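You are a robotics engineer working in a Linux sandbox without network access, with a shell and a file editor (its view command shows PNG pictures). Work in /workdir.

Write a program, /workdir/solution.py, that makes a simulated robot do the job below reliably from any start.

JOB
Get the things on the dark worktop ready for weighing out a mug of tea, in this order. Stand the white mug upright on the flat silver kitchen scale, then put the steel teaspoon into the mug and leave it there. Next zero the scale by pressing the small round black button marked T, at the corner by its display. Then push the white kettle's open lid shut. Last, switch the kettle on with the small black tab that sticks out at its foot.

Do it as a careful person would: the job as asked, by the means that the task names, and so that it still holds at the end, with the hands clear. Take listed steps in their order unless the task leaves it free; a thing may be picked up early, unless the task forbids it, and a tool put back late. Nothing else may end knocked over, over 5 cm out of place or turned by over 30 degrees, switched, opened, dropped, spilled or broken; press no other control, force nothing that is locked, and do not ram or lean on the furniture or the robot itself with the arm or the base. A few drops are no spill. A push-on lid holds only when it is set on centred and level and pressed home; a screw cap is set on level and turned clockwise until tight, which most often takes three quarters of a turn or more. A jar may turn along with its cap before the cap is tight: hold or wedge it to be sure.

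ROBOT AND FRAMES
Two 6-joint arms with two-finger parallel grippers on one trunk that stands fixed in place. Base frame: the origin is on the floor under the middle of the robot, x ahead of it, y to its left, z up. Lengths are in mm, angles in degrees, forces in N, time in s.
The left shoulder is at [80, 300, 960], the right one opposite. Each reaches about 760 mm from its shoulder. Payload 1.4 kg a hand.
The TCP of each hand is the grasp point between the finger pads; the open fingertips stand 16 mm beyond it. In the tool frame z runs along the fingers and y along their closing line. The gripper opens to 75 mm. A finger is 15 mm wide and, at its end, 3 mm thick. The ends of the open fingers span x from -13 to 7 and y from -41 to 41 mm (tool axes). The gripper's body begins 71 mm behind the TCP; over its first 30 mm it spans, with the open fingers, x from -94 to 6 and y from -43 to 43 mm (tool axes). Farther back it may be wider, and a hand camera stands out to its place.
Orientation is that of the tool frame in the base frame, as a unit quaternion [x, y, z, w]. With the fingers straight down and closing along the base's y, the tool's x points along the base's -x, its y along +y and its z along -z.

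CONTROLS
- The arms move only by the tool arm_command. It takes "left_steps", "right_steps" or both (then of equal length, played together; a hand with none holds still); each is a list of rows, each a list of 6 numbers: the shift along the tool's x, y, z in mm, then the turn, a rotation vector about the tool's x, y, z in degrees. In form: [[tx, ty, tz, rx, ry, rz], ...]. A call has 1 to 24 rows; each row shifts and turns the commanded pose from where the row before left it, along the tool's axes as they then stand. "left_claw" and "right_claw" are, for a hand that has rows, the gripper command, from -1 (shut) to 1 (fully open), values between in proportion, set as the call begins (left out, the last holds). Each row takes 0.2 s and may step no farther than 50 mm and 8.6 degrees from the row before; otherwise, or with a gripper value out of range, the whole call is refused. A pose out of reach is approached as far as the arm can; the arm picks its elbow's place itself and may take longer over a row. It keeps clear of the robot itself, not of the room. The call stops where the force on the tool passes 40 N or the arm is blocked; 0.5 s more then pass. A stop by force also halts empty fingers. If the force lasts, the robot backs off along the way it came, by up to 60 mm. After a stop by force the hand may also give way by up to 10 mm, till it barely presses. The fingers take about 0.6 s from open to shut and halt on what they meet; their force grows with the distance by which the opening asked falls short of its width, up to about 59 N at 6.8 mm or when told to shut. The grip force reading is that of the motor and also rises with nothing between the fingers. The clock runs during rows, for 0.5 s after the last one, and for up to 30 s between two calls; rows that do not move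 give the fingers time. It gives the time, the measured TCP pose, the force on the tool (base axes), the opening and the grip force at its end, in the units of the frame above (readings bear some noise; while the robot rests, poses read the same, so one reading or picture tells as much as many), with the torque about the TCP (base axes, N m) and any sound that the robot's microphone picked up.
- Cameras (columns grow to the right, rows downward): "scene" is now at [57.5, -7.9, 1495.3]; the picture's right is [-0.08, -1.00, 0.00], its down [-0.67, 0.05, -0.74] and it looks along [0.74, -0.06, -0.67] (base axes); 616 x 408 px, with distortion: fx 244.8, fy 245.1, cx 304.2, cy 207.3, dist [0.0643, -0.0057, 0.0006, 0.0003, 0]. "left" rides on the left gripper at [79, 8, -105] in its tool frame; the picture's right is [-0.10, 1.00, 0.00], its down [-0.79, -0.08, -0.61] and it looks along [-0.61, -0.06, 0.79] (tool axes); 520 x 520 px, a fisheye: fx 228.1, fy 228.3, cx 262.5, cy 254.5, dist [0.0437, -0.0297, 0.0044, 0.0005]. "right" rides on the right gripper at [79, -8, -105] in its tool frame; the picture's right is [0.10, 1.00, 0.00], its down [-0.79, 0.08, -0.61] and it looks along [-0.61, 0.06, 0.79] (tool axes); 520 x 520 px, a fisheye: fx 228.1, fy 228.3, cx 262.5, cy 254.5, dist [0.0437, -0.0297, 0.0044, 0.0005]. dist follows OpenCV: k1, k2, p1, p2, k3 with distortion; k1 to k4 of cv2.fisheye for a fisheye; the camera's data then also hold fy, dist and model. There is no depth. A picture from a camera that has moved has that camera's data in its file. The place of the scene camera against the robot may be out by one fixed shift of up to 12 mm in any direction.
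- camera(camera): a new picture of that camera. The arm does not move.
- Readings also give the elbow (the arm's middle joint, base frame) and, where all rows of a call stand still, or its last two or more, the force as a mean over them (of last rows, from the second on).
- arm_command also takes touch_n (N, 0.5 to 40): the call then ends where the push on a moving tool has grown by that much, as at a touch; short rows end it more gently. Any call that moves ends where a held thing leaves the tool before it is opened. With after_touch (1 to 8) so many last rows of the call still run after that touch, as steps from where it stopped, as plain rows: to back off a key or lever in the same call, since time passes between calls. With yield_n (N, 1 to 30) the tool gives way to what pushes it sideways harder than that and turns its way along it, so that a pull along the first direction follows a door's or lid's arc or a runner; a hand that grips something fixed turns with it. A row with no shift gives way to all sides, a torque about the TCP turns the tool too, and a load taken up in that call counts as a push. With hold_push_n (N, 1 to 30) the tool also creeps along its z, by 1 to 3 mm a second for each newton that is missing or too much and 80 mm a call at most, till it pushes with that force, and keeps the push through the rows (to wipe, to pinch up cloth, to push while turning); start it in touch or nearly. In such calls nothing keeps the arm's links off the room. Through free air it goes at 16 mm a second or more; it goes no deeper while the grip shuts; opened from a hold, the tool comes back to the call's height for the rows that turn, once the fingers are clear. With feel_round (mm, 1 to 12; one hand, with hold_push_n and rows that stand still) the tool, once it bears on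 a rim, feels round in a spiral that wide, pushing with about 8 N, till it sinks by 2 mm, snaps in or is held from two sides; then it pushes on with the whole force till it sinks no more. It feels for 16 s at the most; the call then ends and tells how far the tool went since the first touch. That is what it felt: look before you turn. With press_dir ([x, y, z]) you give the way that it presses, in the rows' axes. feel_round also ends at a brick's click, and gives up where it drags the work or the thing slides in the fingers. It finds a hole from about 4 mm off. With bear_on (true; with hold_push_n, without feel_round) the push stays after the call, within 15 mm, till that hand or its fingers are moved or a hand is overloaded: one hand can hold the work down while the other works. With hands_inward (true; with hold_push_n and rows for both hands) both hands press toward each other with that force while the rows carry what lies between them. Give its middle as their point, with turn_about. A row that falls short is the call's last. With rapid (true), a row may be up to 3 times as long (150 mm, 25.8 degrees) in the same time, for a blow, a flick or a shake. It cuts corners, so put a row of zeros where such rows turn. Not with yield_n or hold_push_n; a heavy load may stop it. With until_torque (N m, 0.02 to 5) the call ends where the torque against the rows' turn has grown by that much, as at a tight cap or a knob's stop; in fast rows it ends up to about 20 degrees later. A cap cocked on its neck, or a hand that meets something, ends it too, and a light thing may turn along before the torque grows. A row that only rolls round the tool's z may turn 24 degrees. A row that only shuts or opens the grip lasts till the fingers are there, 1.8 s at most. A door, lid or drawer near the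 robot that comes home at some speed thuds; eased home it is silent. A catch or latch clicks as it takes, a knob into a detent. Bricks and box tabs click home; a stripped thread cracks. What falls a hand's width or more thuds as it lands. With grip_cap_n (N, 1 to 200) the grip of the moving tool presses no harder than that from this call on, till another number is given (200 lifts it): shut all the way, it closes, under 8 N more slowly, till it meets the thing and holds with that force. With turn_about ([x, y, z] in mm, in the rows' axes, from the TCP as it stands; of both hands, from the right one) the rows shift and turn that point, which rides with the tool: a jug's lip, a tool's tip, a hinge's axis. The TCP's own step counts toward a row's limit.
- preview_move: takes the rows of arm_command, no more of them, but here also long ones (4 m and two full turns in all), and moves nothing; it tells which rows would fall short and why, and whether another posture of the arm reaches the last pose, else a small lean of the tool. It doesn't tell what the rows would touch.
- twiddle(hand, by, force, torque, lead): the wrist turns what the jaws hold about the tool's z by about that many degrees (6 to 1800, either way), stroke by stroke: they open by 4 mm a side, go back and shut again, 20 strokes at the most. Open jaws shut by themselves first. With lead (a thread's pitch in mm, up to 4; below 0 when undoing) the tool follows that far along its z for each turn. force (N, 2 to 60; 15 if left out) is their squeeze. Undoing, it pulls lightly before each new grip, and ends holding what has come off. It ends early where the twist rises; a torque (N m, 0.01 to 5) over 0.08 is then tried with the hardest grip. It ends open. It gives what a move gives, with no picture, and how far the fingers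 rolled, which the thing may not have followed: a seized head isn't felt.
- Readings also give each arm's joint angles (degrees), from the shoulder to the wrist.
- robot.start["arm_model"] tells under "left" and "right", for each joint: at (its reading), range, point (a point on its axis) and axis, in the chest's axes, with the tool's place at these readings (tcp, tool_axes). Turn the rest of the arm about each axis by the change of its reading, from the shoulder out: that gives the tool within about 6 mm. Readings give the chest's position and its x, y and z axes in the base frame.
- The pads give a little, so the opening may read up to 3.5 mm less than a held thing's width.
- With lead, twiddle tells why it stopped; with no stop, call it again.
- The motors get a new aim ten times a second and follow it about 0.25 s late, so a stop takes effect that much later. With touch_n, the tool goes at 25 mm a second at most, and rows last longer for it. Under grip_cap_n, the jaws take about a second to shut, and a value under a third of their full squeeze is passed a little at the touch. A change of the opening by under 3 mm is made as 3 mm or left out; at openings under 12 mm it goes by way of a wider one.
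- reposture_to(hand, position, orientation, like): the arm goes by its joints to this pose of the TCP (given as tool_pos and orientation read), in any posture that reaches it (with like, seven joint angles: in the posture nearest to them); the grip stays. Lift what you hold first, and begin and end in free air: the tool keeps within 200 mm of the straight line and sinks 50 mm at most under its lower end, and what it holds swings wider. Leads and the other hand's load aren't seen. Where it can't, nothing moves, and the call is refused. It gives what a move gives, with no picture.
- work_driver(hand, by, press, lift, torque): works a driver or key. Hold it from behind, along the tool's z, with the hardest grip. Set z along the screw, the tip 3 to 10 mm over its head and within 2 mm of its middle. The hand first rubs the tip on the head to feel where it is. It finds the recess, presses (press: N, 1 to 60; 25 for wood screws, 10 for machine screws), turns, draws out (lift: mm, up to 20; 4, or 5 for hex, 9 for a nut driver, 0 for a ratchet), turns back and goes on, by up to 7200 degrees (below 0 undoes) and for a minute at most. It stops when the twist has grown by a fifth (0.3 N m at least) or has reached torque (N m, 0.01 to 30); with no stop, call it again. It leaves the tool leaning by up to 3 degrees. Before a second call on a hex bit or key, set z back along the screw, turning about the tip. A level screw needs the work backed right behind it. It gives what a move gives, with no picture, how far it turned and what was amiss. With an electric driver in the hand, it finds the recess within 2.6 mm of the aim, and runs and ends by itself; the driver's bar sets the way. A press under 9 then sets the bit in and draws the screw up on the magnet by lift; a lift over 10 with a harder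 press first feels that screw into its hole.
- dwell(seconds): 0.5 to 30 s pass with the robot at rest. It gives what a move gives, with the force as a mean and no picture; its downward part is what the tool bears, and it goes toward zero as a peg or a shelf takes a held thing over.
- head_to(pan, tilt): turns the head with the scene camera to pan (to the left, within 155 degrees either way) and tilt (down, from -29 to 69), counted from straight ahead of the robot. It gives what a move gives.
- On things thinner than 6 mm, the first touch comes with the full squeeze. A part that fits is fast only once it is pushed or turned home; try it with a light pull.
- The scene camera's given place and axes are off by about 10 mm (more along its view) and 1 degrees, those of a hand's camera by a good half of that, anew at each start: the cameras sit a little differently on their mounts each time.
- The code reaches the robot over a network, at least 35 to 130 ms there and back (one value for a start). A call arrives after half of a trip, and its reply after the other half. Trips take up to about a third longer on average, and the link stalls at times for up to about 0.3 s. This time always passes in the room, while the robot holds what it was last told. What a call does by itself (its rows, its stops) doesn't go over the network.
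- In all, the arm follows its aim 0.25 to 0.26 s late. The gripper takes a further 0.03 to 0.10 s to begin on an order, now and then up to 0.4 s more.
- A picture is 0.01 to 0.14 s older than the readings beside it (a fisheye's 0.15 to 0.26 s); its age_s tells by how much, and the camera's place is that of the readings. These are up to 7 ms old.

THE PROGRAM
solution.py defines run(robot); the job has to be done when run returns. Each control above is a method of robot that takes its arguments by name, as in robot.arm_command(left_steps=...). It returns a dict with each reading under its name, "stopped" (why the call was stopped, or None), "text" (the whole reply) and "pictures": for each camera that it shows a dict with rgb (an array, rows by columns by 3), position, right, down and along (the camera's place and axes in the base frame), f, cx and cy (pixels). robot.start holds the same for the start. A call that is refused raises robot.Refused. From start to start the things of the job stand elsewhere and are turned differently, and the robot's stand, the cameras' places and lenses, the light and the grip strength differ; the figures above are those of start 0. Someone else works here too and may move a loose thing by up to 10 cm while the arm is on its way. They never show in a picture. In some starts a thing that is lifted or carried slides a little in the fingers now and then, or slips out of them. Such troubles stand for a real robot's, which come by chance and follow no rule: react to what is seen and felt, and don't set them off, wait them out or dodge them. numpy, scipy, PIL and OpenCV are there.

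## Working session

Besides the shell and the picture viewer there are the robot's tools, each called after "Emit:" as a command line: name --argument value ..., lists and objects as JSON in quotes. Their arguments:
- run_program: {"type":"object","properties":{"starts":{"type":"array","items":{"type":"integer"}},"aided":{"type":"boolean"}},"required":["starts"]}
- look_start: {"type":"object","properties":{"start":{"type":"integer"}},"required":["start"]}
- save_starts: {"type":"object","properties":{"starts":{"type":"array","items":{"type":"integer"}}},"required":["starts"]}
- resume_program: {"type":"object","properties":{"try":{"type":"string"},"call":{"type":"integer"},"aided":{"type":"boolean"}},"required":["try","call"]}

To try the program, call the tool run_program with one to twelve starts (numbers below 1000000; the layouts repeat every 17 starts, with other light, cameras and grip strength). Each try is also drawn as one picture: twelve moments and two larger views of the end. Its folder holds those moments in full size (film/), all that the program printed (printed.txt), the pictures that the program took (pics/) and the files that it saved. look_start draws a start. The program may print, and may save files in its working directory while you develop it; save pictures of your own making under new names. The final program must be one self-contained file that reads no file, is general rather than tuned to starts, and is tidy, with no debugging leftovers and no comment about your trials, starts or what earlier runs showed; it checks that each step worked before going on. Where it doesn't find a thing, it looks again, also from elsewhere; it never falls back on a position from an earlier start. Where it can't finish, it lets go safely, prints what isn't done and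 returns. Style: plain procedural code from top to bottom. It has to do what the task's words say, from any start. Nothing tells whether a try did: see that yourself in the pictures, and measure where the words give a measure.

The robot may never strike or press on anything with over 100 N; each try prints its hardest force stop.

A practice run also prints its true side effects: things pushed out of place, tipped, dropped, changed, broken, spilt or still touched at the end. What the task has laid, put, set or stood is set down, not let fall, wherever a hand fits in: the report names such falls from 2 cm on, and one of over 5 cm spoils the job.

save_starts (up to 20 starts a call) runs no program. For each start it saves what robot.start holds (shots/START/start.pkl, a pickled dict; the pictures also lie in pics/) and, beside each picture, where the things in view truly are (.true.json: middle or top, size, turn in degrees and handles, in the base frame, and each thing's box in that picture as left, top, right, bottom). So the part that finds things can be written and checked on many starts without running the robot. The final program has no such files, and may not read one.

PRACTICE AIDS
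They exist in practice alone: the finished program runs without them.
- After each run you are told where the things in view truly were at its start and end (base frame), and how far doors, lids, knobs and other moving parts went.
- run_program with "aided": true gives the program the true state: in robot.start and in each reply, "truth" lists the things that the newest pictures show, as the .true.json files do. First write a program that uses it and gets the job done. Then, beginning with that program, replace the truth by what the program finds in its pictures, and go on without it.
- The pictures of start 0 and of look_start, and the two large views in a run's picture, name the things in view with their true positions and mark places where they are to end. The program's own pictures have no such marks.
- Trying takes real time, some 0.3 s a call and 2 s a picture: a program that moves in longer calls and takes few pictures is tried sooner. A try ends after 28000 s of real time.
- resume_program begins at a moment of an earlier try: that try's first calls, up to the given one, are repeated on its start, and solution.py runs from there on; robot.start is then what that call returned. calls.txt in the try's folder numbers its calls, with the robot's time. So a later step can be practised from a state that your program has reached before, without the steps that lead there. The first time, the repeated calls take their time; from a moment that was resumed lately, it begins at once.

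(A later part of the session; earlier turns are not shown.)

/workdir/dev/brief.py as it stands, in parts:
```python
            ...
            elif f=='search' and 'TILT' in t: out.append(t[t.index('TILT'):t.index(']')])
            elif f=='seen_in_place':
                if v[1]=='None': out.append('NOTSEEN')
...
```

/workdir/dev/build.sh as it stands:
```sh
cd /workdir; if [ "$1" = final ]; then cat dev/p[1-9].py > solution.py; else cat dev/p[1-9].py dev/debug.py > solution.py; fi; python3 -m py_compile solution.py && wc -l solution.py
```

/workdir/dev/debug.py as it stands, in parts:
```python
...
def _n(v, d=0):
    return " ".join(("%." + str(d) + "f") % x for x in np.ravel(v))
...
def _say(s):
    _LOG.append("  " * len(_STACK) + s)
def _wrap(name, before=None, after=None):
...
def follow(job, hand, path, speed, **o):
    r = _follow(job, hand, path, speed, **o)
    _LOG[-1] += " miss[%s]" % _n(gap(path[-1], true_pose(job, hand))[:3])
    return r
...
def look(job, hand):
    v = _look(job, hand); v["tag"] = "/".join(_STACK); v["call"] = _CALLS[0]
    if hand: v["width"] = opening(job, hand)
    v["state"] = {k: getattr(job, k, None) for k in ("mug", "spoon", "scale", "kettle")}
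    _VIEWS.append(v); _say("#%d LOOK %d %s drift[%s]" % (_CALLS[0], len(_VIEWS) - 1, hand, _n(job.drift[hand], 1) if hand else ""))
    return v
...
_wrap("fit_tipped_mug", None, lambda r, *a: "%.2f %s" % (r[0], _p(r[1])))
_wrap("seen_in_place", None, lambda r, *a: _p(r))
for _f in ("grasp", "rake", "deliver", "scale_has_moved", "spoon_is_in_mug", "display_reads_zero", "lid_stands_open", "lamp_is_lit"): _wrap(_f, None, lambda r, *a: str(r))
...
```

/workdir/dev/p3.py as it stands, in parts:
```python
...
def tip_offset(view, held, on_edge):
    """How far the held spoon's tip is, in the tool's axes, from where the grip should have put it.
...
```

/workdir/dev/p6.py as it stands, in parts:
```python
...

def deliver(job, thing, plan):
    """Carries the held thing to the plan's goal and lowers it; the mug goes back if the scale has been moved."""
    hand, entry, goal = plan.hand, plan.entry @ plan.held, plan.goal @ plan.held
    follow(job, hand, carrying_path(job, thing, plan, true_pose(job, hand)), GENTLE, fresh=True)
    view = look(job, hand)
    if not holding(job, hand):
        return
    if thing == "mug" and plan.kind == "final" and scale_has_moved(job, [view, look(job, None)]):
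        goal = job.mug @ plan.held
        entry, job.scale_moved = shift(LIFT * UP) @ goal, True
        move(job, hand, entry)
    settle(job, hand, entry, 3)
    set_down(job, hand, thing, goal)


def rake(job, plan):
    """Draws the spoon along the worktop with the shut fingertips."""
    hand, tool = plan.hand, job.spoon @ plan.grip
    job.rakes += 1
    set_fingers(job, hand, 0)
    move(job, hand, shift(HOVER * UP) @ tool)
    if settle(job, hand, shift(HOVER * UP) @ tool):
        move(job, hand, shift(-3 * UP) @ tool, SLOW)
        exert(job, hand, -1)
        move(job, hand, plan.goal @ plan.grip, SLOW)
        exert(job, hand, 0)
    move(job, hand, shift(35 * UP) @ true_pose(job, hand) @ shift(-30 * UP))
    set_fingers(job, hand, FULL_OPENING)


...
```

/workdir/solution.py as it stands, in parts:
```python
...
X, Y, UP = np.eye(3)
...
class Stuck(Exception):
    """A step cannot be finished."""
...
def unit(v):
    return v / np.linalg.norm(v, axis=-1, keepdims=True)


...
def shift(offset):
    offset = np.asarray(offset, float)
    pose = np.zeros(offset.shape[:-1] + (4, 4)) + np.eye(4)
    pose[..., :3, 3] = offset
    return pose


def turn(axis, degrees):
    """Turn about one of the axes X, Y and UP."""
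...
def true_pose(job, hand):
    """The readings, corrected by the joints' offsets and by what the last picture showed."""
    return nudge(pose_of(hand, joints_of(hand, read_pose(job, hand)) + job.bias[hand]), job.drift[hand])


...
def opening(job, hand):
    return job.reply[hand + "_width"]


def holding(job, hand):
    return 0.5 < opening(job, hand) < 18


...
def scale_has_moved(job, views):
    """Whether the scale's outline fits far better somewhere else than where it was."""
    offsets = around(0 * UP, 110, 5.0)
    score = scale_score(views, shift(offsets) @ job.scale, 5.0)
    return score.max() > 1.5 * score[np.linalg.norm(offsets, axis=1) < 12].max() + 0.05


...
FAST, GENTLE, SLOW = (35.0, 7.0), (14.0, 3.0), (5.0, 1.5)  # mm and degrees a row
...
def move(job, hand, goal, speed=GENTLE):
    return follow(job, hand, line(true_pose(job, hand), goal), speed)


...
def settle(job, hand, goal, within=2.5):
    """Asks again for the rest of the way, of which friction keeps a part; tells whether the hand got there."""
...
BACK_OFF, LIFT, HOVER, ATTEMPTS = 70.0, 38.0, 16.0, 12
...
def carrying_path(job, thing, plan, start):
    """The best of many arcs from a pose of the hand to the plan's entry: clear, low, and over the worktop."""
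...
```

```bash
cd /workdir; python3 - <<'E'
s=open('dev/p6.py').read()
old=s[s.index('def deliver('):s.index('def rake(')]
new='''def deliver(job, thing, plan):
    """Carries the held thing to the plan's goal, looks, and lowers it; the mug goes back if the scale has moved."""
    hand = plan.hand
    follow(job, hand, carrying_path(job, thing, plan, true_pose(job, hand)), GENTLE, fresh=True)
    view = look(job, hand)
    if not holding(job, hand):
        return
    if thing == "spoon" and plan.kind == "final":
        offset = tip_offset(dict(view, place=job.mount[hand]), plan.held, on_edge=opening(job, hand) < 4)
        plan.held = plan.held @ shift(-offset)
    elif plan.kind == "final" and scale_has_moved(job, [view, look(job, None)]):
        plan.goal, plan.entry, job.scale_moved = job.mug, shift(LIFT * UP) @ job.mug, True
        move(job, hand, plan.entry @ plan.held)
    settle(job, hand, plan.entry @ plan.held, 3)
    set_down(job, hand, thing, plan.goal @ plan.held)


'''
open('dev/p6.py','w').write(s.replace(old,new))
s=open('dev/debug.py').read()
s=s.replace('_wrap("seen_in_place"','_wrap("tip_offset", None, lambda r, *a, **k: _n(r))\n_wrap("seen_in_place"')
open('dev/debug.py','w').write(s)
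s=open('dev/brief.py').read()
s=s.replace("            elif f=='seen_in_place':","            elif f=='tip_offset': out.append('tip(%s %s)'%(v[2],v[3]))\n            elif f=='seen_in_place':")
open('dev/brief.py','w').write(s)
E
cat > dev/droop.py <<'E'


# ======== practice only: grips the spoon at a wrong pitch, logs its true tip, and stops after the spoon
_plan0, _set_down0 = plan_transfer, set_down
def plan_transfer(job, thing):
    plan = _plan0(job, thing)
    if thing == "spoon" and plan.kind == "final" and int(job.top * 1000) % 3:
        plan.grip = plan.grip @ shift([7, 0, 16]) @ turn(Y, 18) @ shift([-7, 0, -16]); _say("DROP droop")
    return plan
def set_down(job, hand, thing, tool):
    if thing == "spoon" and tool[2, 3] > job.top + 80:
        T = {t["name"]: t for t in job.robot.camera(camera=hand)["truth"] + job.robot.camera(camera="scene")["truth"]}
        if "teaspoon" in T and "tea mug" in T:
            c, h = np.array(T["teaspoon"]["centre"]), np.array(T["teaspoon"]["handles"][0])
            e = (c + 66 * unit(c - h) - T["tea mug"]["top"]) * [1, 1, 0]
            _say("DROP true tip y,z [%s] low %.0f" % (_n((e @ true_pose(job, hand)[:3, :3])[1:]), T["teaspoon"]["foot_top_z"][0] - 1023))
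    return _set_down0(job, hand, thing, tool)
def zero_scale(job):
    raise Stuck("practice")
E
awk 'length>120' dev/p[1-9].py; cat dev/p[1-9].py dev/debug.py dev/droop.py > solution.py; python3 -m py_compile solution.py
```

```text
(no output)
```

Emit:
run_program --starts '[217,216,218,219,220,222,223,206,208,212]' --aided true

```text
start 217: the program ran to its end; ended at 341 s after 146 calls; force stops 0; side effects: none; picture: runs/038_start217/film.png
truly, at the start (base frame, mm): mug middle [546.0, -355.0, 957.0], turned -84.0 degrees; kitchen scale pan top [587.0, 42.0, 928.0], turned 180.0 degrees; teaspoon middle [451.0, -99.0, 917.0], turned 72.0 degrees; tea mug top [544.0, -337.0, 917.0], turned -84.0 degrees; kitchen scale tare button middle [532.0, 146.0, 929.0], slid to -0.0 (shut 0.0, open 2.0); kettle lid middle [713.0, -305.0, 1182.0], turned to 82.0 degrees (shut 0.0, open 82.0); kettle switch middle [615.0, -307.0, 948.0], turned to 0.0 degrees (shut 0.0, open 14.0); kitchen scale middle [587.0, 60.0, 919.0], turned 180.0 degrees; top sink counter drawer middle [669.0, -239.0, 787.0], slid to 0.0 (shut 0.0, open 475.0); kettle base middle [712.0, -252.0, 921.0], turned -90.0 degrees; kettle middle [712.0, -283.0, 1024.0], turned -90.0 degrees; kitchen timer middle [700.0, -480.0, 927.0], turned -90.0 degrees; dial middle [700.0, -480.0, 958.0], turned to 0.0 degrees (shut 0.0, open 355.0); second sink counter drawer middle [669.0, -239.0, 641.0], slid to 0.0 (shut 0.0, open 475.0)
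truly, at the end (base frame, mm): mug middle [588.0, 50.0, 975.0], turned -5.0 degrees; kitchen scale pan top [588.0, 42.0, 928.0], turned -180.0 degrees; teaspoon middle [555.0, 37.0, 1000.0], turned 52.0 degrees; tea mug top [570.0, 52.0, 935.0], turned -5.0 degrees; kitchen scale tare button middle [533.0, 146.0, 929.0], slid to -0.0 (shut 0.0, open 2.0); kettle lid middle [713.0, -305.0, 1182.0], turned to 82.0 degrees (shut 0.0, open 82.0); kettle switch middle [615.0, -307.0, 948.0], turned to 0.0 degrees (shut 0.0, open 14.0); dial middle [700.0, -480.0, 958.0], turned to 0.0 degrees (shut 0.0, open 355.0); kitchen timer middle [700.0, -480.0, 927.0], turned -90.0 degrees
truly, parts that move: kitchen scale tare button slides from 0 (shut) to 2 (open) mm: -0 at the start, -0 to -0 on the way, -0 at the end; kettle lid turns from 0 (shut) to 82 (open) degrees: 82 at the start, 82 to 82 on the way, 82 at the end; kettle switch turns from 0 (shut) to 14 (open) degrees: 0 at the start, 0 to 0 on the way, 0 at the end; top sink counter drawer slides from 0 (shut) to 475 (open) mm: 0 at the start, 0 to 0 on the way, 0 at the end; dial turns from 0 (shut) to 355 (open) degrees: 0 at the start, 0 to 0 on the way, 0 at the end; second sink counter drawer slides from 0 (shut) to 475 (open) mm: 0 at the start, 0 to 0 on the way, 0 at the end
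Stopped: practice. Not done: zero the scale, shut the kettle's lid, switch the kettle on.

start 216: the program ran to its end; ended at 322 s after 151 calls; force stops 0; side effects: none; picture: runs/038_start216/film.png
truly, at the start (base frame, mm): mug middle [553.0, -219.0, 957.0], turned 89.0 degrees; kitchen scale pan top [637.0, 192.0, 928.0], turned 180.0 degrees; teaspoon middle [507.0, 35.0, 917.0], turned -79.0 degrees; kitchen scale tare button middle [582.0, 296.0, 929.0], slid to -0.0 (shut 0.0, open 2.0); kettle lid middle [763.0, -155.0, 1182.0], turned to 82.0 degrees (shut 0.0, open 82.0); kettle switch middle [665.0, -157.0, 948.0], turned to 0.0 degrees (shut 0.0, open 14.0); kitchen scale middle [637.0, 210.0, 919.0], turned 180.0 degrees; kitchen timer middle [750.0, -330.0, 927.0], turned -90.0 degrees; dial middle [750.0, -330.0, 958.0], turned to 0.0 degrees (shut 0.0, open 355.0); top sink counter drawer middle [719.0, -89.0, 787.0], slid to 0.0 (shut 0.0, open 475.0); kettle base middle [762.0, -102.0, 921.0], turned -90.0 degrees; kettle middle [762.0, -133.0, 1024.0], turned -90.0 degrees
truly, at the end (base frame, mm): mug middle [649.0, 201.0, 975.0], turned 47.0 degrees; kitchen scale pan top [638.0, 192.0, 928.0], turned -180.0 degrees; teaspoon middle [653.0, 176.0, 998.0], turned 158.0 degrees; tea mug top [637.0, 188.0, 935.0], turned 47.0 degrees; kitchen scale tare button middle [583.0, 296.0, 929.0], slid to -0.0 (shut 0.0, open 2.0); kettle lid middle [763.0, -155.0, 1182.0], turned to 82.0 degrees (shut 0.0, open 82.0); kettle switch middle [665.0, -157.0, 948.0], turned to 0.0 degrees (shut 0.0, open 14.0)
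truly, parts that move: kitchen scale tare button slides from 0 (shut) to 2 (open) mm: -0 at the start, -0 to -0 on the way, -0 at the end; kettle lid turns from 0 (shut) to 82 (open) degrees: 82 at the start, 82 to 82 on the way, 82 at the end; kettle switch turns from 0 (shut) to 14 (open) degrees: 0 at the start, 0 to 0 on the way, 0 at the end; dial turns from 0 (shut) to 355 (open) degrees: 0 at the start, 0 to 0 on the way, 0 at the end; top sink counter drawer slides from 0 (shut) to 475 (open) mm: 0 at the start, 0 to 0 on the way, 0 at the end; second sink counter drawer slides from 0 (shut) to 475 (open) mm: 0 at the start, 0 to 0 on the way, 0 at the end
Stopped: practice. Not done: zero the scale, shut the kettle's lid, switch the kettle on.

start 218: the program ran to its end; ended at 332 s after 154 calls; force stops 0; side effects: none; picture: runs/038_start218/film.png
truly, at the start (base frame, mm): mug middle [565.0, -306.0, 957.0], turned -19.0 degrees; kitchen scale pan top [637.0, 192.0, 928.0], turned 180.0 degrees; teaspoon middle [495.0, -48.0, 917.0], turned 97.0 degrees; tea mug top [548.0, -300.0, 917.0], turned -19.0 degrees; kitchen scale tare button middle [582.0, 296.0, 929.0], slid to -0.0 (shut 0.0, open 2.0); kettle lid middle [763.0, -155.0, 1182.0], turned to 82.0 degrees (shut 0.0, open 82.0); kettle switch middle [665.0, -157.0, 948.0], turned to 0.0 degrees (shut 0.0, open 14.0); kitchen scale middle [637.0, 210.0, 919.0], turned 180.0 degrees
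truly, at the end (base frame, mm): mug middle [662.0, 184.0, 975.0], turned -5.0 degrees; kitchen scale pan top [638.0, 192.0, 928.0], turned 180.0 degrees; teaspoon middle [628.0, 177.0, 996.0], turned 34.0 degrees; tea mug top [645.0, 186.0, 935.0], turned -5.0 degrees; kitchen scale tare button middle [583.0, 296.0, 929.0], slid to -0.0 (shut 0.0, open 2.0); kettle lid middle [763.0, -155.0, 1182.0], turned to 82.0 degrees (shut 0.0, open 82.0); kettle switch middle [665.0, -157.0, 948.0], turned to 0.0 degrees (shut 0.0, open 14.0); kitchen scale middle [638.0, 210.0, 919.0], turned 180.0 degrees
truly, parts that move: kitchen scale tare button slides from 0 (shut) to 2 (open) mm: -0 at the start, -0 to -0 on the way, -0 at the end; kettle lid turns from 0 (shut) to 82 (open) degrees: 82 at the start, 82 to 82 on the way, 82 at the end; kettle switch turns from 0 (shut) to 14 (open) degrees: 0 at the start, 0 to 0 on the way, 0 at the end; top sink counter drawer slides from 0 (shut) to 475 (open) mm: 0 at the start, 0 to 0 on the way, 0 at the end; dial turns from 0 (shut) to 355 (open) degrees: 0 at the start, 0 to 0 on the way, 0 at the end; second sink counter drawer slides from 0 (shut) to 475 (open) mm: 0 at the start, 0 to 0 on the way, 0 at the end
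Stopped: practice. Not done: zero the scale, shut the kettle's lid, switch the kettle on.

start 219: the program ran to its end; ended at 265 s after 116 calls; force stops 0; side effects: none; picture: runs/038_start219/film.png
truly, at the start (base frame, mm): mug middle [485.0, -418.0, 957.0], turned -80.0 degrees; kitchen scale pan top [587.0, 42.0, 928.0], turned 180.0 degrees; teaspoon middle [494.0, -265.0, 917.0], turned 79.0 degrees; tea mug top [482.0, -400.0, 917.0], turned -80.0 degrees; kitchen scale tare button middle [532.0, 146.0, 929.0], slid to -0.0 (shut 0.0, open 2.0); kettle lid middle [713.0, -305.0, 1182.0], turned to 82.0 degrees (shut 0.0, open 82.0); kettle switch middle [615.0, -307.0, 948.0], turned to 0.0 degrees (shut 0.0, open 14.0); kitchen scale middle [587.0, 60.0, 919.0], turned 180.0 degrees
truly, at the end (base frame, mm): mug middle [597.0, 30.0, 975.0], turned -12.0 degrees; kitchen scale pan top [588.0, 42.0, 928.0], turned 180.0 degrees; teaspoon middle [590.0, 55.0, 1001.0], turned -120.0 degrees; tea mug top [579.0, 34.0, 935.0], turned -12.0 degrees; kitchen scale tare button middle [533.0, 146.0, 929.0], slid to -0.0 (shut 0.0, open 2.0); kettle lid middle [713.0, -305.0, 1182.0], turned to 82.0 degrees (shut 0.0, open 82.0); kettle switch middle [615.0, -307.0, 948.0], turned to 0.0 degrees (shut 0.0, open 14.0); dial middle [700.0, -480.0, 958.0], turned to 0.0 degrees (shut 0.0, open 355.0); kitchen timer middle [700.0, -480.0, 927.0], turned -90.0 degrees
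truly, parts that move: kitchen scale tare button slides from 0 (shut) to 2 (open) mm: -0 at the start, -0 to -0 on the way, -0 at the end; kettle lid turns from 0 (shut) to 82 (open) degrees: 82 at the start, 82 to 82 on the way, 82 at the end; kettle switch turns from 0 (shut) to 14 (open) degrees: 0 at the start, 0 to 0 on the way, 0 at the end; dial turns from 0 (shut) to 355 (open) degrees: 0 at the start, 0 to 0 on the way, 0 at the end; top sink counter drawer slides from 0 (shut) to 475 (open) mm: 0 at the start, 0 to 0 on the way, 0 at the end; second sink counter drawer slides from 0 (shut) to 475 (open) mm: 0 at the start, 0 to 0 on the way, 0 at the end
Stopped: practice. Not done: zero the scale, shut the kettle's lid, switch the kettle on.

start 220: the program ran to its end; ended at 743 s after 341 calls; force stops 15, the hardest at 40 N; side effects: none; picture: runs/038_start220/film.png
truly, at the start (base frame, mm): mug middle [548.0, -516.0, 957.0], turned 5.0 degrees; kitchen scale pan top [587.0, 42.0, 928.0], turned 180.0 degrees; teaspoon middle [558.0, -89.0, 917.0], turned 173.0 degrees; tea mug top [530.0, -518.0, 917.0], turned 5.0 degrees; kitchen scale tare button middle [532.0, 146.0, 929.0], slid to -0.0 (shut 0.0, open 2.0); kettle lid middle [713.0, -305.0, 1182.0], turned to 82.0 degrees (shut 0.0, open 82.0); kettle switch middle [615.0, -307.0, 948.0], turned to 0.0 degrees (shut 0.0, open 14.0); kitchen scale middle [587.0, 60.0, 919.0], turned 180.0 degrees
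truly, at the end (base frame, mm): mug middle [592.0, 54.0, 975.0], turned 26.0 degrees; kitchen scale pan top [588.0, 42.0, 928.0], turned -180.0 degrees; teaspoon middle [499.0, -166.0, 917.0], turned 179.0 degrees; tea mug top [576.0, 46.0, 935.0], turned 26.0 degrees; kitchen scale tare button middle [533.0, 146.0, 929.0], slid to -0.0 (shut 0.0, open 2.0); kettle lid middle [717.0, -306.0, 1182.0], turned to 81.8 degrees (shut 0.0, open 82.0); kettle switch middle [620.0, -306.0, 948.0], turned to 0.0 degrees (shut 0.0, open 14.0); dial middle [700.0, -480.0, 958.0], turned to 0.0 degrees (shut 0.0, open 355.0); kitchen timer middle [700.0, -480.0, 927.0], turned -90.0 degrees
truly, parts that move: kitchen scale tare button slides from 0 (shut) to 2 (open) mm: -0 at the start, -0 to -0 on the way, -0 at the end; kettle lid turns from 0 (shut) to 82 (open) degrees: 82 at the start, 81.8 to 82 on the way, 81.8 at the end; kettle switch turns from 0 (shut) to 14 (open) degrees: 0 at the start, 0 to 0 on the way, 0 at the end; dial turns from 0 (shut) to 355 (open) degrees: 0 at the start, 0 to 0 on the way, 0 at the end; top sink counter drawer slides from 0 (shut) to 475 (open) mm: 0 at the start, 0 to 0 on the way, 0 at the end; second sink counter drawer slides from 0 (shut) to 475 (open) mm: 0 at the start, 0 to 0 on the way, 0 at the end
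Stopped: the spoon would not get into the mug. Not done: put the spoon into the mug, zero the scale, shut the kettle's lid, switch the kettle on.

start 222: the program ran to its end; ended at 349 s after 155 calls; force stops 0; side effects: none; picture: runs/038_start222/film.png
truly, at the start (base frame, mm): mug middle [525.0, -400.0, 957.0], turned 43.0 degrees; kitchen scale pan top [637.0, 92.0, 928.0], turned 180.0 degrees; teaspoon middle [562.0, -214.0, 917.0], turned -52.0 degrees; tea mug top [512.0, -412.0, 917.0], turned 43.0 degrees; kitchen scale tare button middle [582.0, 196.0, 929.0], slid to -0.0 (shut 0.0, open 2.0); kettle lid middle [763.0, -255.0, 1182.0], turned to 82.0 degrees (shut 0.0, open 82.0); kettle switch middle [665.0, -257.0, 948.0], turned to 0.0 degrees (shut 0.0, open 14.0); kitchen scale middle [637.0, 110.0, 919.0], turned 180.0 degrees
truly, at the end (base frame, mm): mug middle [652.0, 96.0, 975.0], turned 34.0 degrees; kitchen scale pan top [638.0, 92.0, 928.0], turned 180.0 degrees; teaspoon middle [630.0, 73.0, 996.0], turned 51.0 degrees; tea mug top [637.0, 86.0, 935.0], turned 34.0 degrees; kitchen scale tare button middle [583.0, 196.0, 929.0], slid to -0.0 (shut 0.0, open 2.0); kettle lid middle [763.0, -255.0, 1182.0], turned to 82.0 degrees (shut 0.0, open 82.0); kettle switch middle [665.0, -257.0, 948.0], turned to 0.0 degrees (shut 0.0, open 14.0)
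truly, parts that move: kitchen scale tare button slides from 0 (shut) to 2 (open) mm: -0 at the start, -0 to -0 on the way, -0 at the end; kettle lid turns from 0 (shut) to 82 (open) degrees: 82 at the start, 82 to 82 on the way, 82 at the end; kettle switch turns from 0 (shut) to 14 (open) degrees: 0 at the start, 0 to 0 on the way, 0 at the end; top sink counter drawer slides from 0 (shut) to 475 (open) mm: 0 at the start, 0 to 0 on the way, 0 at the end; dial turns from 0 (shut) to 355 (open) degrees: 0 at the start, 0 to 0 on the way, 0 at the end; second sink counter drawer slides from 0 (shut) to 475 (open) mm: 0 at the start, 0 to 0 on the way, 0 at the end
Stopped: practice. Not done: zero the scale, shut the kettle's lid, switch the kettle on.

start 223: the program ran to its end; ended at 323 s after 148 calls; force stops 0; side effects: none; picture: runs/038_start223/film.png
truly, at the start (base frame, mm): mug middle [513.0, -378.0, 957.0], turned 23.0 degrees; kitchen scale pan top [587.0, 42.0, 928.0], turned 180.0 degrees; teaspoon middle [553.0, -229.0, 917.0], turned 98.0 degrees; tea mug top [497.0, -385.0, 917.0], turned 23.0 degrees; kitchen scale tare button middle [532.0, 146.0, 929.0], slid to -0.0 (shut 0.0, open 2.0); kettle lid middle [713.0, -305.0, 1182.0], turned to 82.0 degrees (shut 0.0, open 82.0); kettle switch middle [615.0, -307.0, 948.0], turned to 0.0 degrees (shut 0.0, open 14.0); kitchen scale middle [587.0, 60.0, 919.0], turned 180.0 degrees
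truly, at the end (base frame, mm): mug middle [602.0, 49.0, 975.0], turned 41.0 degrees; kitchen scale pan top [588.0, 42.0, 928.0], turned -180.0 degrees; teaspoon middle [569.0, 57.0, 1003.0], turned -61.0 degrees; tea mug top [589.0, 38.0, 935.0], turned 41.0 degrees; kitchen scale tare button middle [533.0, 146.0, 929.0], slid to -0.0 (shut 0.0, open 2.0); kettle lid middle [713.0, -305.0, 1182.0], turned to 82.0 degrees (shut 0.0, open 82.0); kettle switch middle [615.0, -307.0, 948.0], turned to 0.0 degrees (shut 0.0, open 14.0); dial middle [700.0, -480.0, 958.0], turned to 0.0 degrees (shut 0.0, open 355.0); kitchen timer middle [700.0, -480.0, 927.0], turned -90.0 degrees
truly, parts that move: kitchen scale tare button slides from 0 (shut) to 2 (open) mm: -0 at the start, -0 to -0 on the way, -0 at the end; kettle lid turns from 0 (shut) to 82 (open) degrees: 82 at the start, 82 to 82 on the way, 82 at the end; kettle switch turns from 0 (shut) to 14 (open) degrees: 0 at the start, 0 to 0 on the way, 0 at the end; dial turns from 0 (shut) to 355 (open) degrees: 0 at the start, 0 to 0 on the way, 0 at the end; top sink counter drawer slides from 0 (shut) to 475 (open) mm: 0 at the start, 0 to 0 on the way, 0 at the end; second sink counter drawer slides from 0 (shut) to 475 (open) mm: 0 at the start, 0 to 0 on the way, 0 at the end
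Stopped: practice. Not done: zero the scale, shut the kettle's lid, switch the kettle on.

start 206: the program ran to its end; ended at 339 s after 152 calls; force stops 0; side effects: none; picture: runs/038_start206/film.png
truly, at the start (base frame, mm): mug middle [513.0, -378.0, 957.0], turned 23.0 degrees; kitchen scale pan top [587.0, 42.0, 928.0], turned 180.0 degrees; teaspoon middle [553.0, -229.0, 917.0], turned 98.0 degrees; tea mug top [497.0, -385.0, 917.0], turned 23.0 degrees; kitchen scale tare button middle [532.0, 146.0, 929.0], slid to -0.0 (shut 0.0, open 2.0); kettle lid middle [713.0, -305.0, 1182.0], turned to 82.0 degrees (shut 0.0, open 82.0); kettle switch middle [615.0, -307.0, 948.0], turned to 0.0 degrees (shut 0.0, open 14.0); kitchen scale middle [587.0, 60.0, 919.0], turned 180.0 degrees
truly, at the end (base frame, mm): mug middle [603.0, 48.0, 975.0], turned 44.0 degrees; kitchen scale pan top [588.0, 42.0, 928.0], turned 180.0 degrees; teaspoon middle [610.0, 31.0, 999.0], turned 174.0 degrees; tea mug top [590.0, 36.0, 935.0], turned 44.0 degrees; kitchen scale tare button middle [533.0, 146.0, 929.0], slid to -0.0 (shut 0.0, open 2.0); kettle lid middle [713.0, -305.0, 1182.0], turned to 82.0 degrees (shut 0.0, open 82.0); kettle switch middle [615.0, -307.0, 948.0], turned to 0.0 degrees (shut 0.0, open 14.0); dial middle [700.0, -480.0, 958.0], turned to 0.0 degrees (shut 0.0, open 355.0); kitchen timer middle [700.0, -480.0, 927.0], turned -90.0 degrees
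truly, parts that move: kitchen scale tare button slides from 0 (shut) to 2 (open) mm: -0 at the start, -0 to -0 on the way, -0 at the end; kettle lid turns from 0 (shut) to 82 (open) degrees: 82 at the start, 82 to 82 on the way, 82 at the end; kettle switch turns from 0 (shut) to 14 (open) degrees: 0 at the start, 0 to 0 on the way, 0 at the end; dial turns from 0 (shut) to 355 (open) degrees: 0 at the start, 0 to 0 on the way, 0 at the end; top sink counter drawer slides from 0 (shut) to 475 (open) mm: 0 at the start, 0 to 0 on the way, 0 at the end; second sink counter drawer slides from 0 (shut) to 475 (open) mm: 0 at the start, 0 to 0 on the way, 0 at the end
Stopped: practice. Not done: zero the scale, shut the kettle's lid, switch the kettle on.

start 208: the program ran to its end; ended at 460 s after 215 calls; force stops 0; side effects: none; picture: runs/038_start208/film.png
truly, at the start (base frame, mm): mug middle [554.0, -186.0, 957.0], turned -5.0 degrees; kitchen scale pan top [637.0, 192.0, 928.0], turned 180.0 degrees; teaspoon middle [640.0, -45.0, 917.0], turned 90.0 degrees; kitchen scale tare button middle [582.0, 296.0, 929.0], slid to -0.0 (shut 0.0, open 2.0); kettle lid middle [763.0, -155.0, 1182.0], turned to 82.0 degrees (shut 0.0, open 82.0); kettle switch middle [665.0, -157.0, 948.0], turned to 0.0 degrees (shut 0.0, open 14.0); kitchen scale middle [637.0, 210.0, 919.0], turned 180.0 degrees; kitchen timer middle [750.0, -330.0, 927.0], turned -90.0 degrees; dial middle [750.0, -330.0, 958.0], turned to 0.0 degrees (shut 0.0, open 355.0); top sink counter drawer middle [719.0, -89.0, 787.0], slid to 0.0 (shut 0.0, open 475.0); kettle base middle [762.0, -102.0, 921.0], turned -90.0 degrees; kettle middle [762.0, -133.0, 1024.0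], turned -90.0 degrees
truly, at the end (base frame, mm): mug middle [663.0, 191.0, 975.0], turned -20.0 degrees; kitchen scale pan top [638.0, 192.0, 928.0], turned -180.0 degrees; teaspoon middle [642.0, 220.0, 999.0], turned -61.0 degrees; tea mug top [646.0, 197.0, 935.0], turned -20.0 degrees; kitchen scale tare button middle [583.0, 296.0, 929.0], slid to -0.0 (shut 0.0, open 2.0); kettle lid middle [763.0, -155.0, 1182.0], turned to 82.0 degrees (shut 0.0, open 82.0); kettle switch middle [665.0, -157.0, 948.0], turned to 0.0 degrees (shut 0.0, open 14.0)
truly, parts that move: kitchen scale tare button slides from 0 (shut) to 2 (open) mm: -0 at the start, -0 to -0 on the way, -0 at the end; kettle lid turns from 0 (shut) to 82 (open) degrees: 82 at the start, 82 to 82 on the way, 82 at the end; kettle switch turns from 0 (shut) to 14 (open) degrees: 0 at the start, 0 to 0 on the way, 0 at the end; dial turns from 0 (shut) to 355 (open) degrees: 0 at the start, 0 to 0 on the way, 0 at the end; top sink counter drawer slides from 0 (shut) to 475 (open) mm: 0 at the start, 0 to 0 on the way, 0 at the end; second sink counter drawer slides from 0 (shut) to 475 (open) mm: 0 at the start, 0 to 0 on the way, 0 at the end
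Stopped: practice. Not done: zero the scale, shut the kettle's lid, switch the kettle on.

start 212: the program ran to its end; ended at 406 s after 176 calls; force stops 0; side effects: none; picture: runs/038_start212/film.png
truly, at the start (base frame, mm): mug middle [496.0, -447.0, 957.0], turned 62.0 degrees; kitchen scale pan top [587.0, 42.0, 928.0], turned 180.0 degrees; teaspoon middle [490.0, -211.0, 917.0], turned -48.0 degrees; kitchen scale tare button middle [532.0, 146.0, 929.0], slid to -0.0 (shut 0.0, open 2.0); kettle lid middle [713.0, -305.0, 1182.0], turned to 82.0 degrees (shut 0.0, open 82.0); kettle switch middle [615.0, -307.0, 948.0], turned to 0.0 degrees (shut 0.0, open 14.0); kitchen scale middle [587.0, 60.0, 919.0], turned 180.0 degrees
truly, at the end (base frame, mm): mug middle [603.0, 38.0, 975.0], turned 38.0 degrees; kitchen scale pan top [588.0, 42.0, 928.0], turned 180.0 degrees; teaspoon middle [611.0, 32.0, 1000.0], turned 172.0 degrees; tea mug top [589.0, 27.0, 935.0], turned 38.0 degrees; kitchen scale tare button middle [533.0, 146.0, 929.0], slid to -0.0 (shut 0.0, open 2.0); kettle lid middle [713.0, -305.0, 1182.0], turned to 82.0 degrees (shut 0.0, open 82.0); kettle switch middle [615.0, -307.0, 948.0], turned to 0.0 degrees (shut 0.0, open 14.0); dial middle [700.0, -480.0, 958.0], turned to 0.0 degrees (shut 0.0, open 355.0); kitchen timer middle [700.0, -480.0, 927.0], turned -90.0 degrees
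truly, parts that move: kitchen scale tare button slides from 0 (shut) to 2 (open) mm: -0 at the start, -0 to -0 on the way, -0 at the end; kettle lid turns from 0 (shut) to 82 (open) degrees: 82 at the start, 82 to 82 on the way, 82 at the end; kettle switch turns from 0 (shut) to 14 (open) degrees: 0 at the start, 0 to 0 on the way, 0 at the end; dial turns from 0 (shut) to 355 (open) degrees: 0 at the start, 0 to 0 on the way, 0 at the end; top sink counter drawer slides from 0 (shut) to 475 (open) mm: 0 at the start, 0 to 0 on the way, 0 at the end; second sink counter drawer slides from 0 (shut) to 475 (open) mm: 0 at the start, 0 to 0 on the way, 0 at the end
Stopped: practice. Not done: zero the scale, shut the kettle's lid, switch the kettle on.
```

```bash
cd /workdir; python3 dev/brief.py 'runs/038_*' | sed 's/Stopped: practice.*//'
```

```text
038_start206 | mu rh 4.1 | mu lF 0.6 | sp rF 2.7 tip(-14 -4) DROP true tip y,z [3 -7] low 14 
038_start208 | mu rh 3.6 | mu lF 0.6 | sp rRAKE 7.5 | sp rh 6.9 | sp lF 4.2 DROP droop tip(-11 7) DROP true tip y,z [-3 12] low 17 
038_start212 | mu rF 2.1 GRASP-FAIL | mu rF 2.1 | sp rF 1.6 GRASP-FAIL | sp rF 2.5 tip(3 -4) DROP true tip y,z [2 -1] low 16 
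038_start216 | mu rh 3.8 | mu lF 1.1 | sp lF 2.5 tip(1 4) DROP true tip y,z [-4 -4] low 19 
038_start217 | mu rF 2.2 | sp rF 2.0 DROP droop GRASP-FAIL | sp rF 2.1 DROP droop tip(13 14) DROP true tip y,z [7 14] low 12 
038_start218 | mu rh 3.7 | mu lF 0.7 | sp rF 3.5 DROP droop tip(-2 14) DROP true tip y,z [-2 16] low 10 
038_start219 | mu rF 2.3 | sp rF 1.5 tip(-15 -4) DROP true tip y,z [3 -7] low 12 
038_start220 | mu rF 2.0 | sp rh 5.2 NOTSEEN | sp rF 2.7 DROP droop GRASP-FAIL <#109 tip[550.6 -181.3 2.8] the force on the tool passed its limit at 40 N (the readings are from > <#110 tip[545.5 -181.4 3.3] stops so far: 1, the hardest at 40 N> <#111 tip[522.1 -177.5 128.0] stops so far: 1, the hardest at 40 N> <#114 tip[520.3 -172.2 149.6] stops so far: 1, the hardest at 40 N> <#117 tip[527.9 -182.2 145.9] stops so far: 1, the hardest at 40 N> | sp rF 2.9 DROP droop <#120 tip[581.7 -189.8 55.4] stops so far: 1, the hardest at 40 N> NOTSEEN <#123 tip[475.8 -181.2 75.0] stops so far: 1, the hardest at 40 N> <#126 tip[492.2 -180.4 114.4] stops so far: 1, the hardest at 40 N> <#129 tip[496.8 -180.0 116.5] stops so far: 1, the hardest at 40 N> | sp rF 2.7 DROP droop <#132 tip[582.9 -189.1 56.6] stops so far: 1, the hardest at 40 N> <#135 tip[561.5 -193.9 15.1] stops so far: 2, the hardest at 40 N> <#136 tip[566.5 -191.5 11.6] the force on the tool passed its limit at 40 N (the readings are from > GRASP-FAIL <#137 tip[561.8 -191.8 8.7] stops so far: 3, the hardest at 40 N> <#138 tip[559.1 -192.1 8.6] stops so far: 3, the hardest at 40 N> <#139 tip[559.3 -192.1 8.9] stops so far: 3, the hardest at 40 N> <#140 tip[561.3 -193.0 4.2] the force on the tool passed its limit at 40 N (the readings are from > <#141 tip[565.4 -190.9 18.8] stops so far: 4, the hardest at 40 N> <#142 tip[551.5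 -188.4 149.9] stops so far: 4, the hardest at 40 N> <#145 tip[546.1 -183.9 154.2] stops so far: 4, the hardest at 40 N> <#148 tip[532.0 -178.9 121.3] stops so far: 4, the hardest at 40 N> <#151 tip[522.0 -179.2 121.3] stops so far: 4, the hardest at 40 N> <#154 tip[524.8 -180.2 129.6] stops so far: 4, the hardest at 40 N> <#157 tip[524.4 -178.3 123.6] stops so far: 4, the hardest at 40 N> | sp rF 2.8 DROP droop <#160 tip[580.4 -190.1 54.3] stops so far: 4, the hardest at 40 N> <#163 tip[556.6 -194.4 9.0] stops so far: 4, the hardest at 40 N> <#164 tip[540.8 -181.1 14.2] stops so far: 4, the hardest at 40 N> GRASP-FAIL <#165 tip[540.9 -181.0 14.3] stops so far: 4, the hardest at 40 N> <#166 tip[546.6 -180.0 14.6] stops so far: 4, the hardest at 40 N> <#167 tip[547.4 -179.7 14.1] stops so far: 4, the hardest at 40 N> <#168 tip[556.8 -189.1 36.6] the force on the tool passed its limit at 40 N (the readings are from > <#169 tip[550.5 -190.1 36.1] stops so far: 5, the hardest at 40 N> <#170 tip[514.4 -180.8 122.2] stops so far: 5, the hardest at 40 N> <#173 tip[514.3 -174.8 147.5] stops so far: 5, the hardest at 40 N> <#176 tip[521.4 -185.6 146.9] stops so far: 5, the hardest at 40 N> | sp rF 2.9 DROP droop <#179 tip[565.7 -190.6 44.9] stops so far: 5, the hardest at 40 N> <#182 tip[559.2 -193.0 23.6] stops so far: 5, the hardest at 40 N> <#183 tip[552.5 -191.6 -5.0] the force on the tool passed its limit at 40 N (the readings are from > GRASP-FAIL <#184 tip[560.9 -191.2 4.6] stops so far: 6, the hardest at 40 N> <#185 tip[559.6 -191.3 2.3] stops so far: 6, the hardest at 40 N> <#186 tip[559.1 -185.1 4.5] stops so far: 6, the hardest at 40 N> <#187 tip[561.4 -207.0 56.4] stops so far: 6, the hardest at 40 N> <#188 tip[561.8 -207.6 58.5] stops so far: 6, the hardest at 40 N>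 <#189 tip[531.7 -190.1 114.6] stops so far: 6, the hardest at 40 N> <#192 tip[531.4 -185.4 145.9] stops so far: 6, the hardest at 40 N> <#195 tip[539.5 -195.5 142.5] stops so far: 6, the hardest at 40 N> | sp rF 2.7 DROP droop <#198 tip[577.6 -189.7 50.7] stops so far: 6, the hardest at 40 N> <#201 tip[569.0 -192.2 29.0] stops so far: 7, the hardest at 40 N> <#202 tip[568.1 -191.1 8.9] the force on the tool passed its limit at 40 N (the readings are from > GRASP-FAIL <#203 tip[568.7 -190.7 21.6] stops so far: 8, the hardest at 40 N> <#204 tip[569.9 -190.6 22.0] stops so far: 8, the hardest at 40 N> <#205 tip[565.8 -191.4 3.6] the force on the tool passed its limit at 40 N (the readings are from > <#206 tip[571.3 -201.7 27.9] the force on the tool passed its limit at 40 N (the readings are from > <#207 tip[566.9 -201.3 26.2] stops so far: 10, the hardest at 40 N> <#208 tip[552.7 -186.9 146.1] stops so far: 10, the hardest at 40 N> <#211 tip[529.3 -207.2 124.4] stops so far: 10, the hardest at 40 N> <#214 tip[526.6 -179.6 122.0] stops so far: 10, the hardest at 40 N> | sp rF 2.6 DROP droop <#217 tip[577.9 -189.2 40.7] stops so far: 10, the hardest at 40 N> <#220 tip[555.9 -192.7 -4.3] stops so far: 11, the hardest at 40 N> <#221 tip[543.9 -180.9 23.8] stops so far: 11, the hardest at 40 N> GRASP-FAIL <#222 tip[545.2 -180.5 24.3] stops so far: 11, the hardest at 40 N> <#223 tip[542.9 -180.7 19.7] stops so far: 11, the hardest at 40 N> <#224 tip[537.9 -181.4 11.8] stops so far: 11, the hardest at 40 N> <#225 tip[553.4 -191.9 76.0] stops so far: 11, the hardest at 40 N> <#226 tip[552.1 -192.8 89.4] stops so far: 11, the hardest at 40 N> <#227 tip[518.8 -178.4 96.9] stops so far: 11, the hardest at 40 N> <#230 tip[522.2 -172.2 135.4] stops so far: 11, the hardest at 40 N> <#233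 tip[529.2 -182.4 139.0] stops so far: 11, the hardest at 40 N> | sp rF 2.8 DROP droop <#236 tip[541.1 -194.6 25.5] stops so far: 11, the hardest at 40 N> <#239 tip[546.7 -195.3 20.5] stops so far: 11, the hardest at 40 N> <#240 tip[551.0 -180.7 12.9] stops so far: 11, the hardest at 40 N> GRASP-FAIL <#241 tip[551.4 -180.5 13.2] stops so far: 11, the hardest at 40 N> <#242 tip[551.3 -180.0 13.4] stops so far: 11, the hardest at 40 N> <#243 tip[544.4 -180.6 7.5] stops so far: 11, the hardest at 40 N> <#244 tip[547.4 -193.9 78.6] stops so far: 11, the hardest at 40 N> <#245 tip[549.9 -193.5 82.8] stops so far: 11, the hardest at 40 N> <#246 tip[530.8 -177.9 124.5] stops so far: 11, the hardest at 40 N> <#249 tip[527.4 -172.9 144.9] stops so far: 11, the hardest at 40 N> <#252 tip[535.8 -183.7 140.2] stops so far: 11, the hardest at 40 N> | sp rF 2.8 DROP droop <#255 tip[541.0 -193.9 33.3] stops so far: 11, the hardest at 40 N> <#258 tip[541.6 -194.7 33.8] stops so far: 11, the hardest at 40 N> <#259 tip[552.4 -183.3 8.3] stops so far: 11, the hardest at 40 N> GRASP-FAIL <#260 tip[557.9 -182.1 7.7] stops so far: 11, the hardest at 40 N> <#261 tip[555.4 -181.4 5.0] stops so far: 11, the hardest at 40 N> <#262 tip[554.1 -175.2 7.4] stops so far: 11, the hardest at 40 N> <#263 tip[547.7 -194.9 61.0] stops so far: 11, the hardest at 40 N> <#264 tip[552.9 -195.0 75.3] stops so far: 11, the hardest at 40 N> <#265 tip[529.8 -181.7 122.3] stops so far: 11, the hardest at 40 N> <#268 tip[530.3 -175.0 145.4] stops so far: 11, the hardest at 40 N> <#271 tip[536.1 -185.2 140.4] stops so far: 11, the hardest at 40 N> | sp rF 2.8 DROP droop <#274 tip[555.5 -191.6 40.6] stops so far: 11, the hardest at 40 N> <#277 tip[545.8 -194.0 23.0] stops so far: 11, the hardest at 40 N> <#278 tip[547.6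 -181.0 11.8] stops so far: 11, the hardest at 40 N> GRASP-FAIL <#279 tip[547.6 -180.9 11.8] stops so far: 11, the hardest at 40 N> <#280 tip[546.8 -180.8 10.2] stops so far: 11, the hardest at 40 N> <#281 tip[546.8 -180.3 10.4] stops so far: 11, the hardest at 40 N> <#282 tip[549.8 -194.3 71.3] stops so far: 11, the hardest at 40 N> <#283 tip[557.9 -193.1 86.1] stops so far: 11, the hardest at 40 N> <#284 tip[525.6 -179.7 120.2] stops so far: 11, the hardest at 40 N> <#287 tip[524.1 -173.5 143.4] stops so far: 11, the hardest at 40 N> <#290 tip[532.6 -182.5 141.5] stops so far: 11, the hardest at 40 N> | sp rF 2.8 DROP droop <#293 tip[545.2 -192.9 30.3] stops so far: 11, the hardest at 40 N> <#296 tip[548.6 -193.3 35.5] stops so far: 11, the hardest at 40 N> <#297 tip[549.3 -182.8 5.5] stops so far: 11, the hardest at 40 N> GRASP-FAIL <#298 tip[549.2 -182.8 5.4] stops so far: 11, the hardest at 40 N> <#299 tip[557.6 -180.5 5.3] stops so far: 11, the hardest at 40 N> <#300 tip[554.4 -177.7 6.4] stops so far: 11, the hardest at 40 N> <#301 tip[545.7 -194.8 62.9] stops so far: 11, the hardest at 40 N> <#302 tip[538.4 -196.2 56.1] stops so far: 11, the hardest at 40 N> <#303 tip[527.7 -179.8 121.3] stops so far: 11, the hardest at 40 N> <#306 tip[526.6 -175.2 145.6] stops so far: 11, the hardest at 40 N> <#309 tip[533.6 -185.5 139.4] stops so far: 11, the hardest at 40 N> | sp rF 2.8 DROP droop <#312 tip[571.2 -189.8 46.4] stops so far: 11, the hardest at 40 N> <#315 tip[562.2 -192.5 21.6] stops so far: 12, the hardest at 40 N> <#316 tip[559.3 -191.4 3.8] the force on the tool passed its limit at 40 N (the readings are from > GRASP-FAIL <#317 tip[558.5 -191.8 10.6] stops so far: 13, the hardest at 40 N> <#318 tip[554.1 -192.4 -7.8] stops so far: 13, the hardest at 40 N> <#319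 tip[556.7 -191.8 -0.1] stops so far: 13, the hardest at 40 N> <#320 tip[560.7 -199.0 11.0] the force on the tool passed its limit at 40 N (the readings are from > <#321 tip[554.4 -200.1 10.8] stops so far: 14, the hardest at 40 N> <#322 tip[534.0 -189.4 124.8] stops so far: 14, the hardest at 40 N> <#325 tip[534.1 -184.5 147.3] stops so far: 14, the hardest at 40 N> <#328 tip[510.3 -175.5 102.5] stops so far: 14, the hardest at 40 N> | sp rF 2.9 DROP droop <#331 tip[574.6 -188.8 50.5] stops so far: 14, the hardest at 40 N> <#334 tip[557.1 -192.0 10.9] stops so far: 14, the hardest at 40 N> <#335 tip[551.4 -180.7 23.5] stops so far: 14, the hardest at 40 N> GRASP-FAIL <#336 tip[551.5 -180.7 23.6] stops so far: 14, the hardest at 40 N> <#337 tip[553.3 -179.5 13.2] stops so far: 14, the hardest at 40 N> <#338 tip[545.8 -180.5 6.8] stops so far: 14, the hardest at 40 N> <#339 tip[562.0 -187.6 52.2] the force on the tool passed its limit at 40 N (the readings are from > <#340 tip[557.8 -187.7 63.2] stops so far: 15, the hardest at 40 N> <#341 tip[299.3 -479.7 143.8] stops so far: 15, the hardest at 40 N> Stopped: the spoon would not get into the mug. Not done: put the spoon into the mug, zero the scale, shut the kettle's lid, switch the kettle on.
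038_start222 | mu rh 3.5 | mu lF 0.6 | sp rF 1.9 DROP droop tip(15 8) DROP true tip y,z [5 23] low 19 
038_start223 | mu rh 4.1 | mu lF 0.6 | sp rF 2.7 DROP droop tip(-14 8) DROP true tip y,z [5 -3] low 14 
```

```bash
cd /workdir && sh dev/build.sh && wc -l solution.py && awk 'length>120' dev/p[1-9].py | head && ls dev && ls runs | tail -5 && cat dev/build.sh && tail -30 solution.py
```

```text
1594 solution.py
1594 solution.py
brief.py
build.sh
cdata.py
debug.py
droop.py
drop.py
e6.py
exp1.py
exp2.py
hdata.py
load.py
mc.py
mc2.py
mont.py
mugdrop.py
old
p1.py
p2.py
p3.py
p4.py
p5.py
p6.py
repics.py
sdata.py
t.py
t2.py
t3.py
t4.py
t5.py
t6.py
t7.py
t8.py
038_start218
038_start219
038_start220
038_start222
038_start223
cd /workdir; if [ "$1" = final ]; then cat dev/p[1-9].py > solution.py; else cat dev/p[1-9].py dev/debug.py > solution.py; fi; python3 -m py_compile solution.py && wc -l solution.py
    r = _exert(job, hand, force, *a)
    _LOG[-1] += " EXERT %.1f" % force
    return r
def look(job, hand):
    v = _look(job, hand); v["tag"] = "/".join(_STACK); v["call"] = _CALLS[0]
    if hand: v["width"] = opening(job, hand)
    v["state"] = {k: getattr(job, k, None) for k in ("mug", "spoon", "scale", "kettle")}
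    _VIEWS.append(v); _say("#%d LOOK %d %s drift[%s]" % (_CALLS[0], len(_VIEWS) - 1, hand, _n(job.drift[hand], 1) if hand else ""))
    return v
def begin(robot):
    _JOB.append(_begin(_count(robot))); return _JOB[0]
_wrap("map_the_worktop", after=lambda r, j: "top %.1f kettle %s scale %s mug %s spoon %s" % (j.top, _p(j.kettle), _p(j.scale), _p(j.mug), _p(j.spoon)))
_wrap("plan_transfer", lambda j, t: t + _p(getattr(j, t)), lambda r, j, t: "%s final=%s cost %.1f goal %s J[%s] -> J[%s]" % (r.hand, r.kind, r.cost, _p(r.goal), _n(joints_of(r.hand, getattr(j, t) @ r.grip)), _n(joints_of(r.hand, r.goal @ r.held))))
_wrap("search", lambda j, w, n, *a: w + (" near " + _n(n) if n is not None else ""), lambda r, j, w, *a: _p(getattr(j, w)))
_wrap("spoon_matches", None, lambda r, *a: " ".join("%.2f%s" % (s, _p(p)) for s, p in r[:2]))
_wrap("fit_tipped_mug", None, lambda r, *a: "%.2f %s" % (r[0], _p(r[1])))
_wrap("tip_offset", None, lambda r, *a, **k: _n(r))
_wrap("seen_in_place", None, lambda r, *a: _p(r))
for _f in ("grasp", "rake", "deliver", "scale_has_moved", "spoon_is_in_mug", "display_reads_zero", "lid_stands_open", "lamp_is_lit"): _wrap(_f, None, lambda r, *a: str(r))
for _f in ("stand_mug_on_scale", "put_spoon_in_mug", "zero_scale", "shut_lid", "switch_kettle_on", "press", "survey"): _wrap(_f)
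def run(robot):
    try:
        _run(robot)
    except Exception:
        print(_tb.format_exc()[-700:])
    job = _JOB[0]
    keep = ("rgb", "hand", "place", "given", "joints", "mount", "f", "fy", "cx", "cy", "dist", "model", "tag", "width", "position", "right", "down", "along", "call", "state")
    job.robot = job.keys = job.reply = None
    _pk.dump((job, [{k: v[k] for k in keep if k in v} for v in _VIEWS], None), open("data.pkl", "wb"))
    open("log.txt", "w").write("\n".join(_LOG) + "\n")
```

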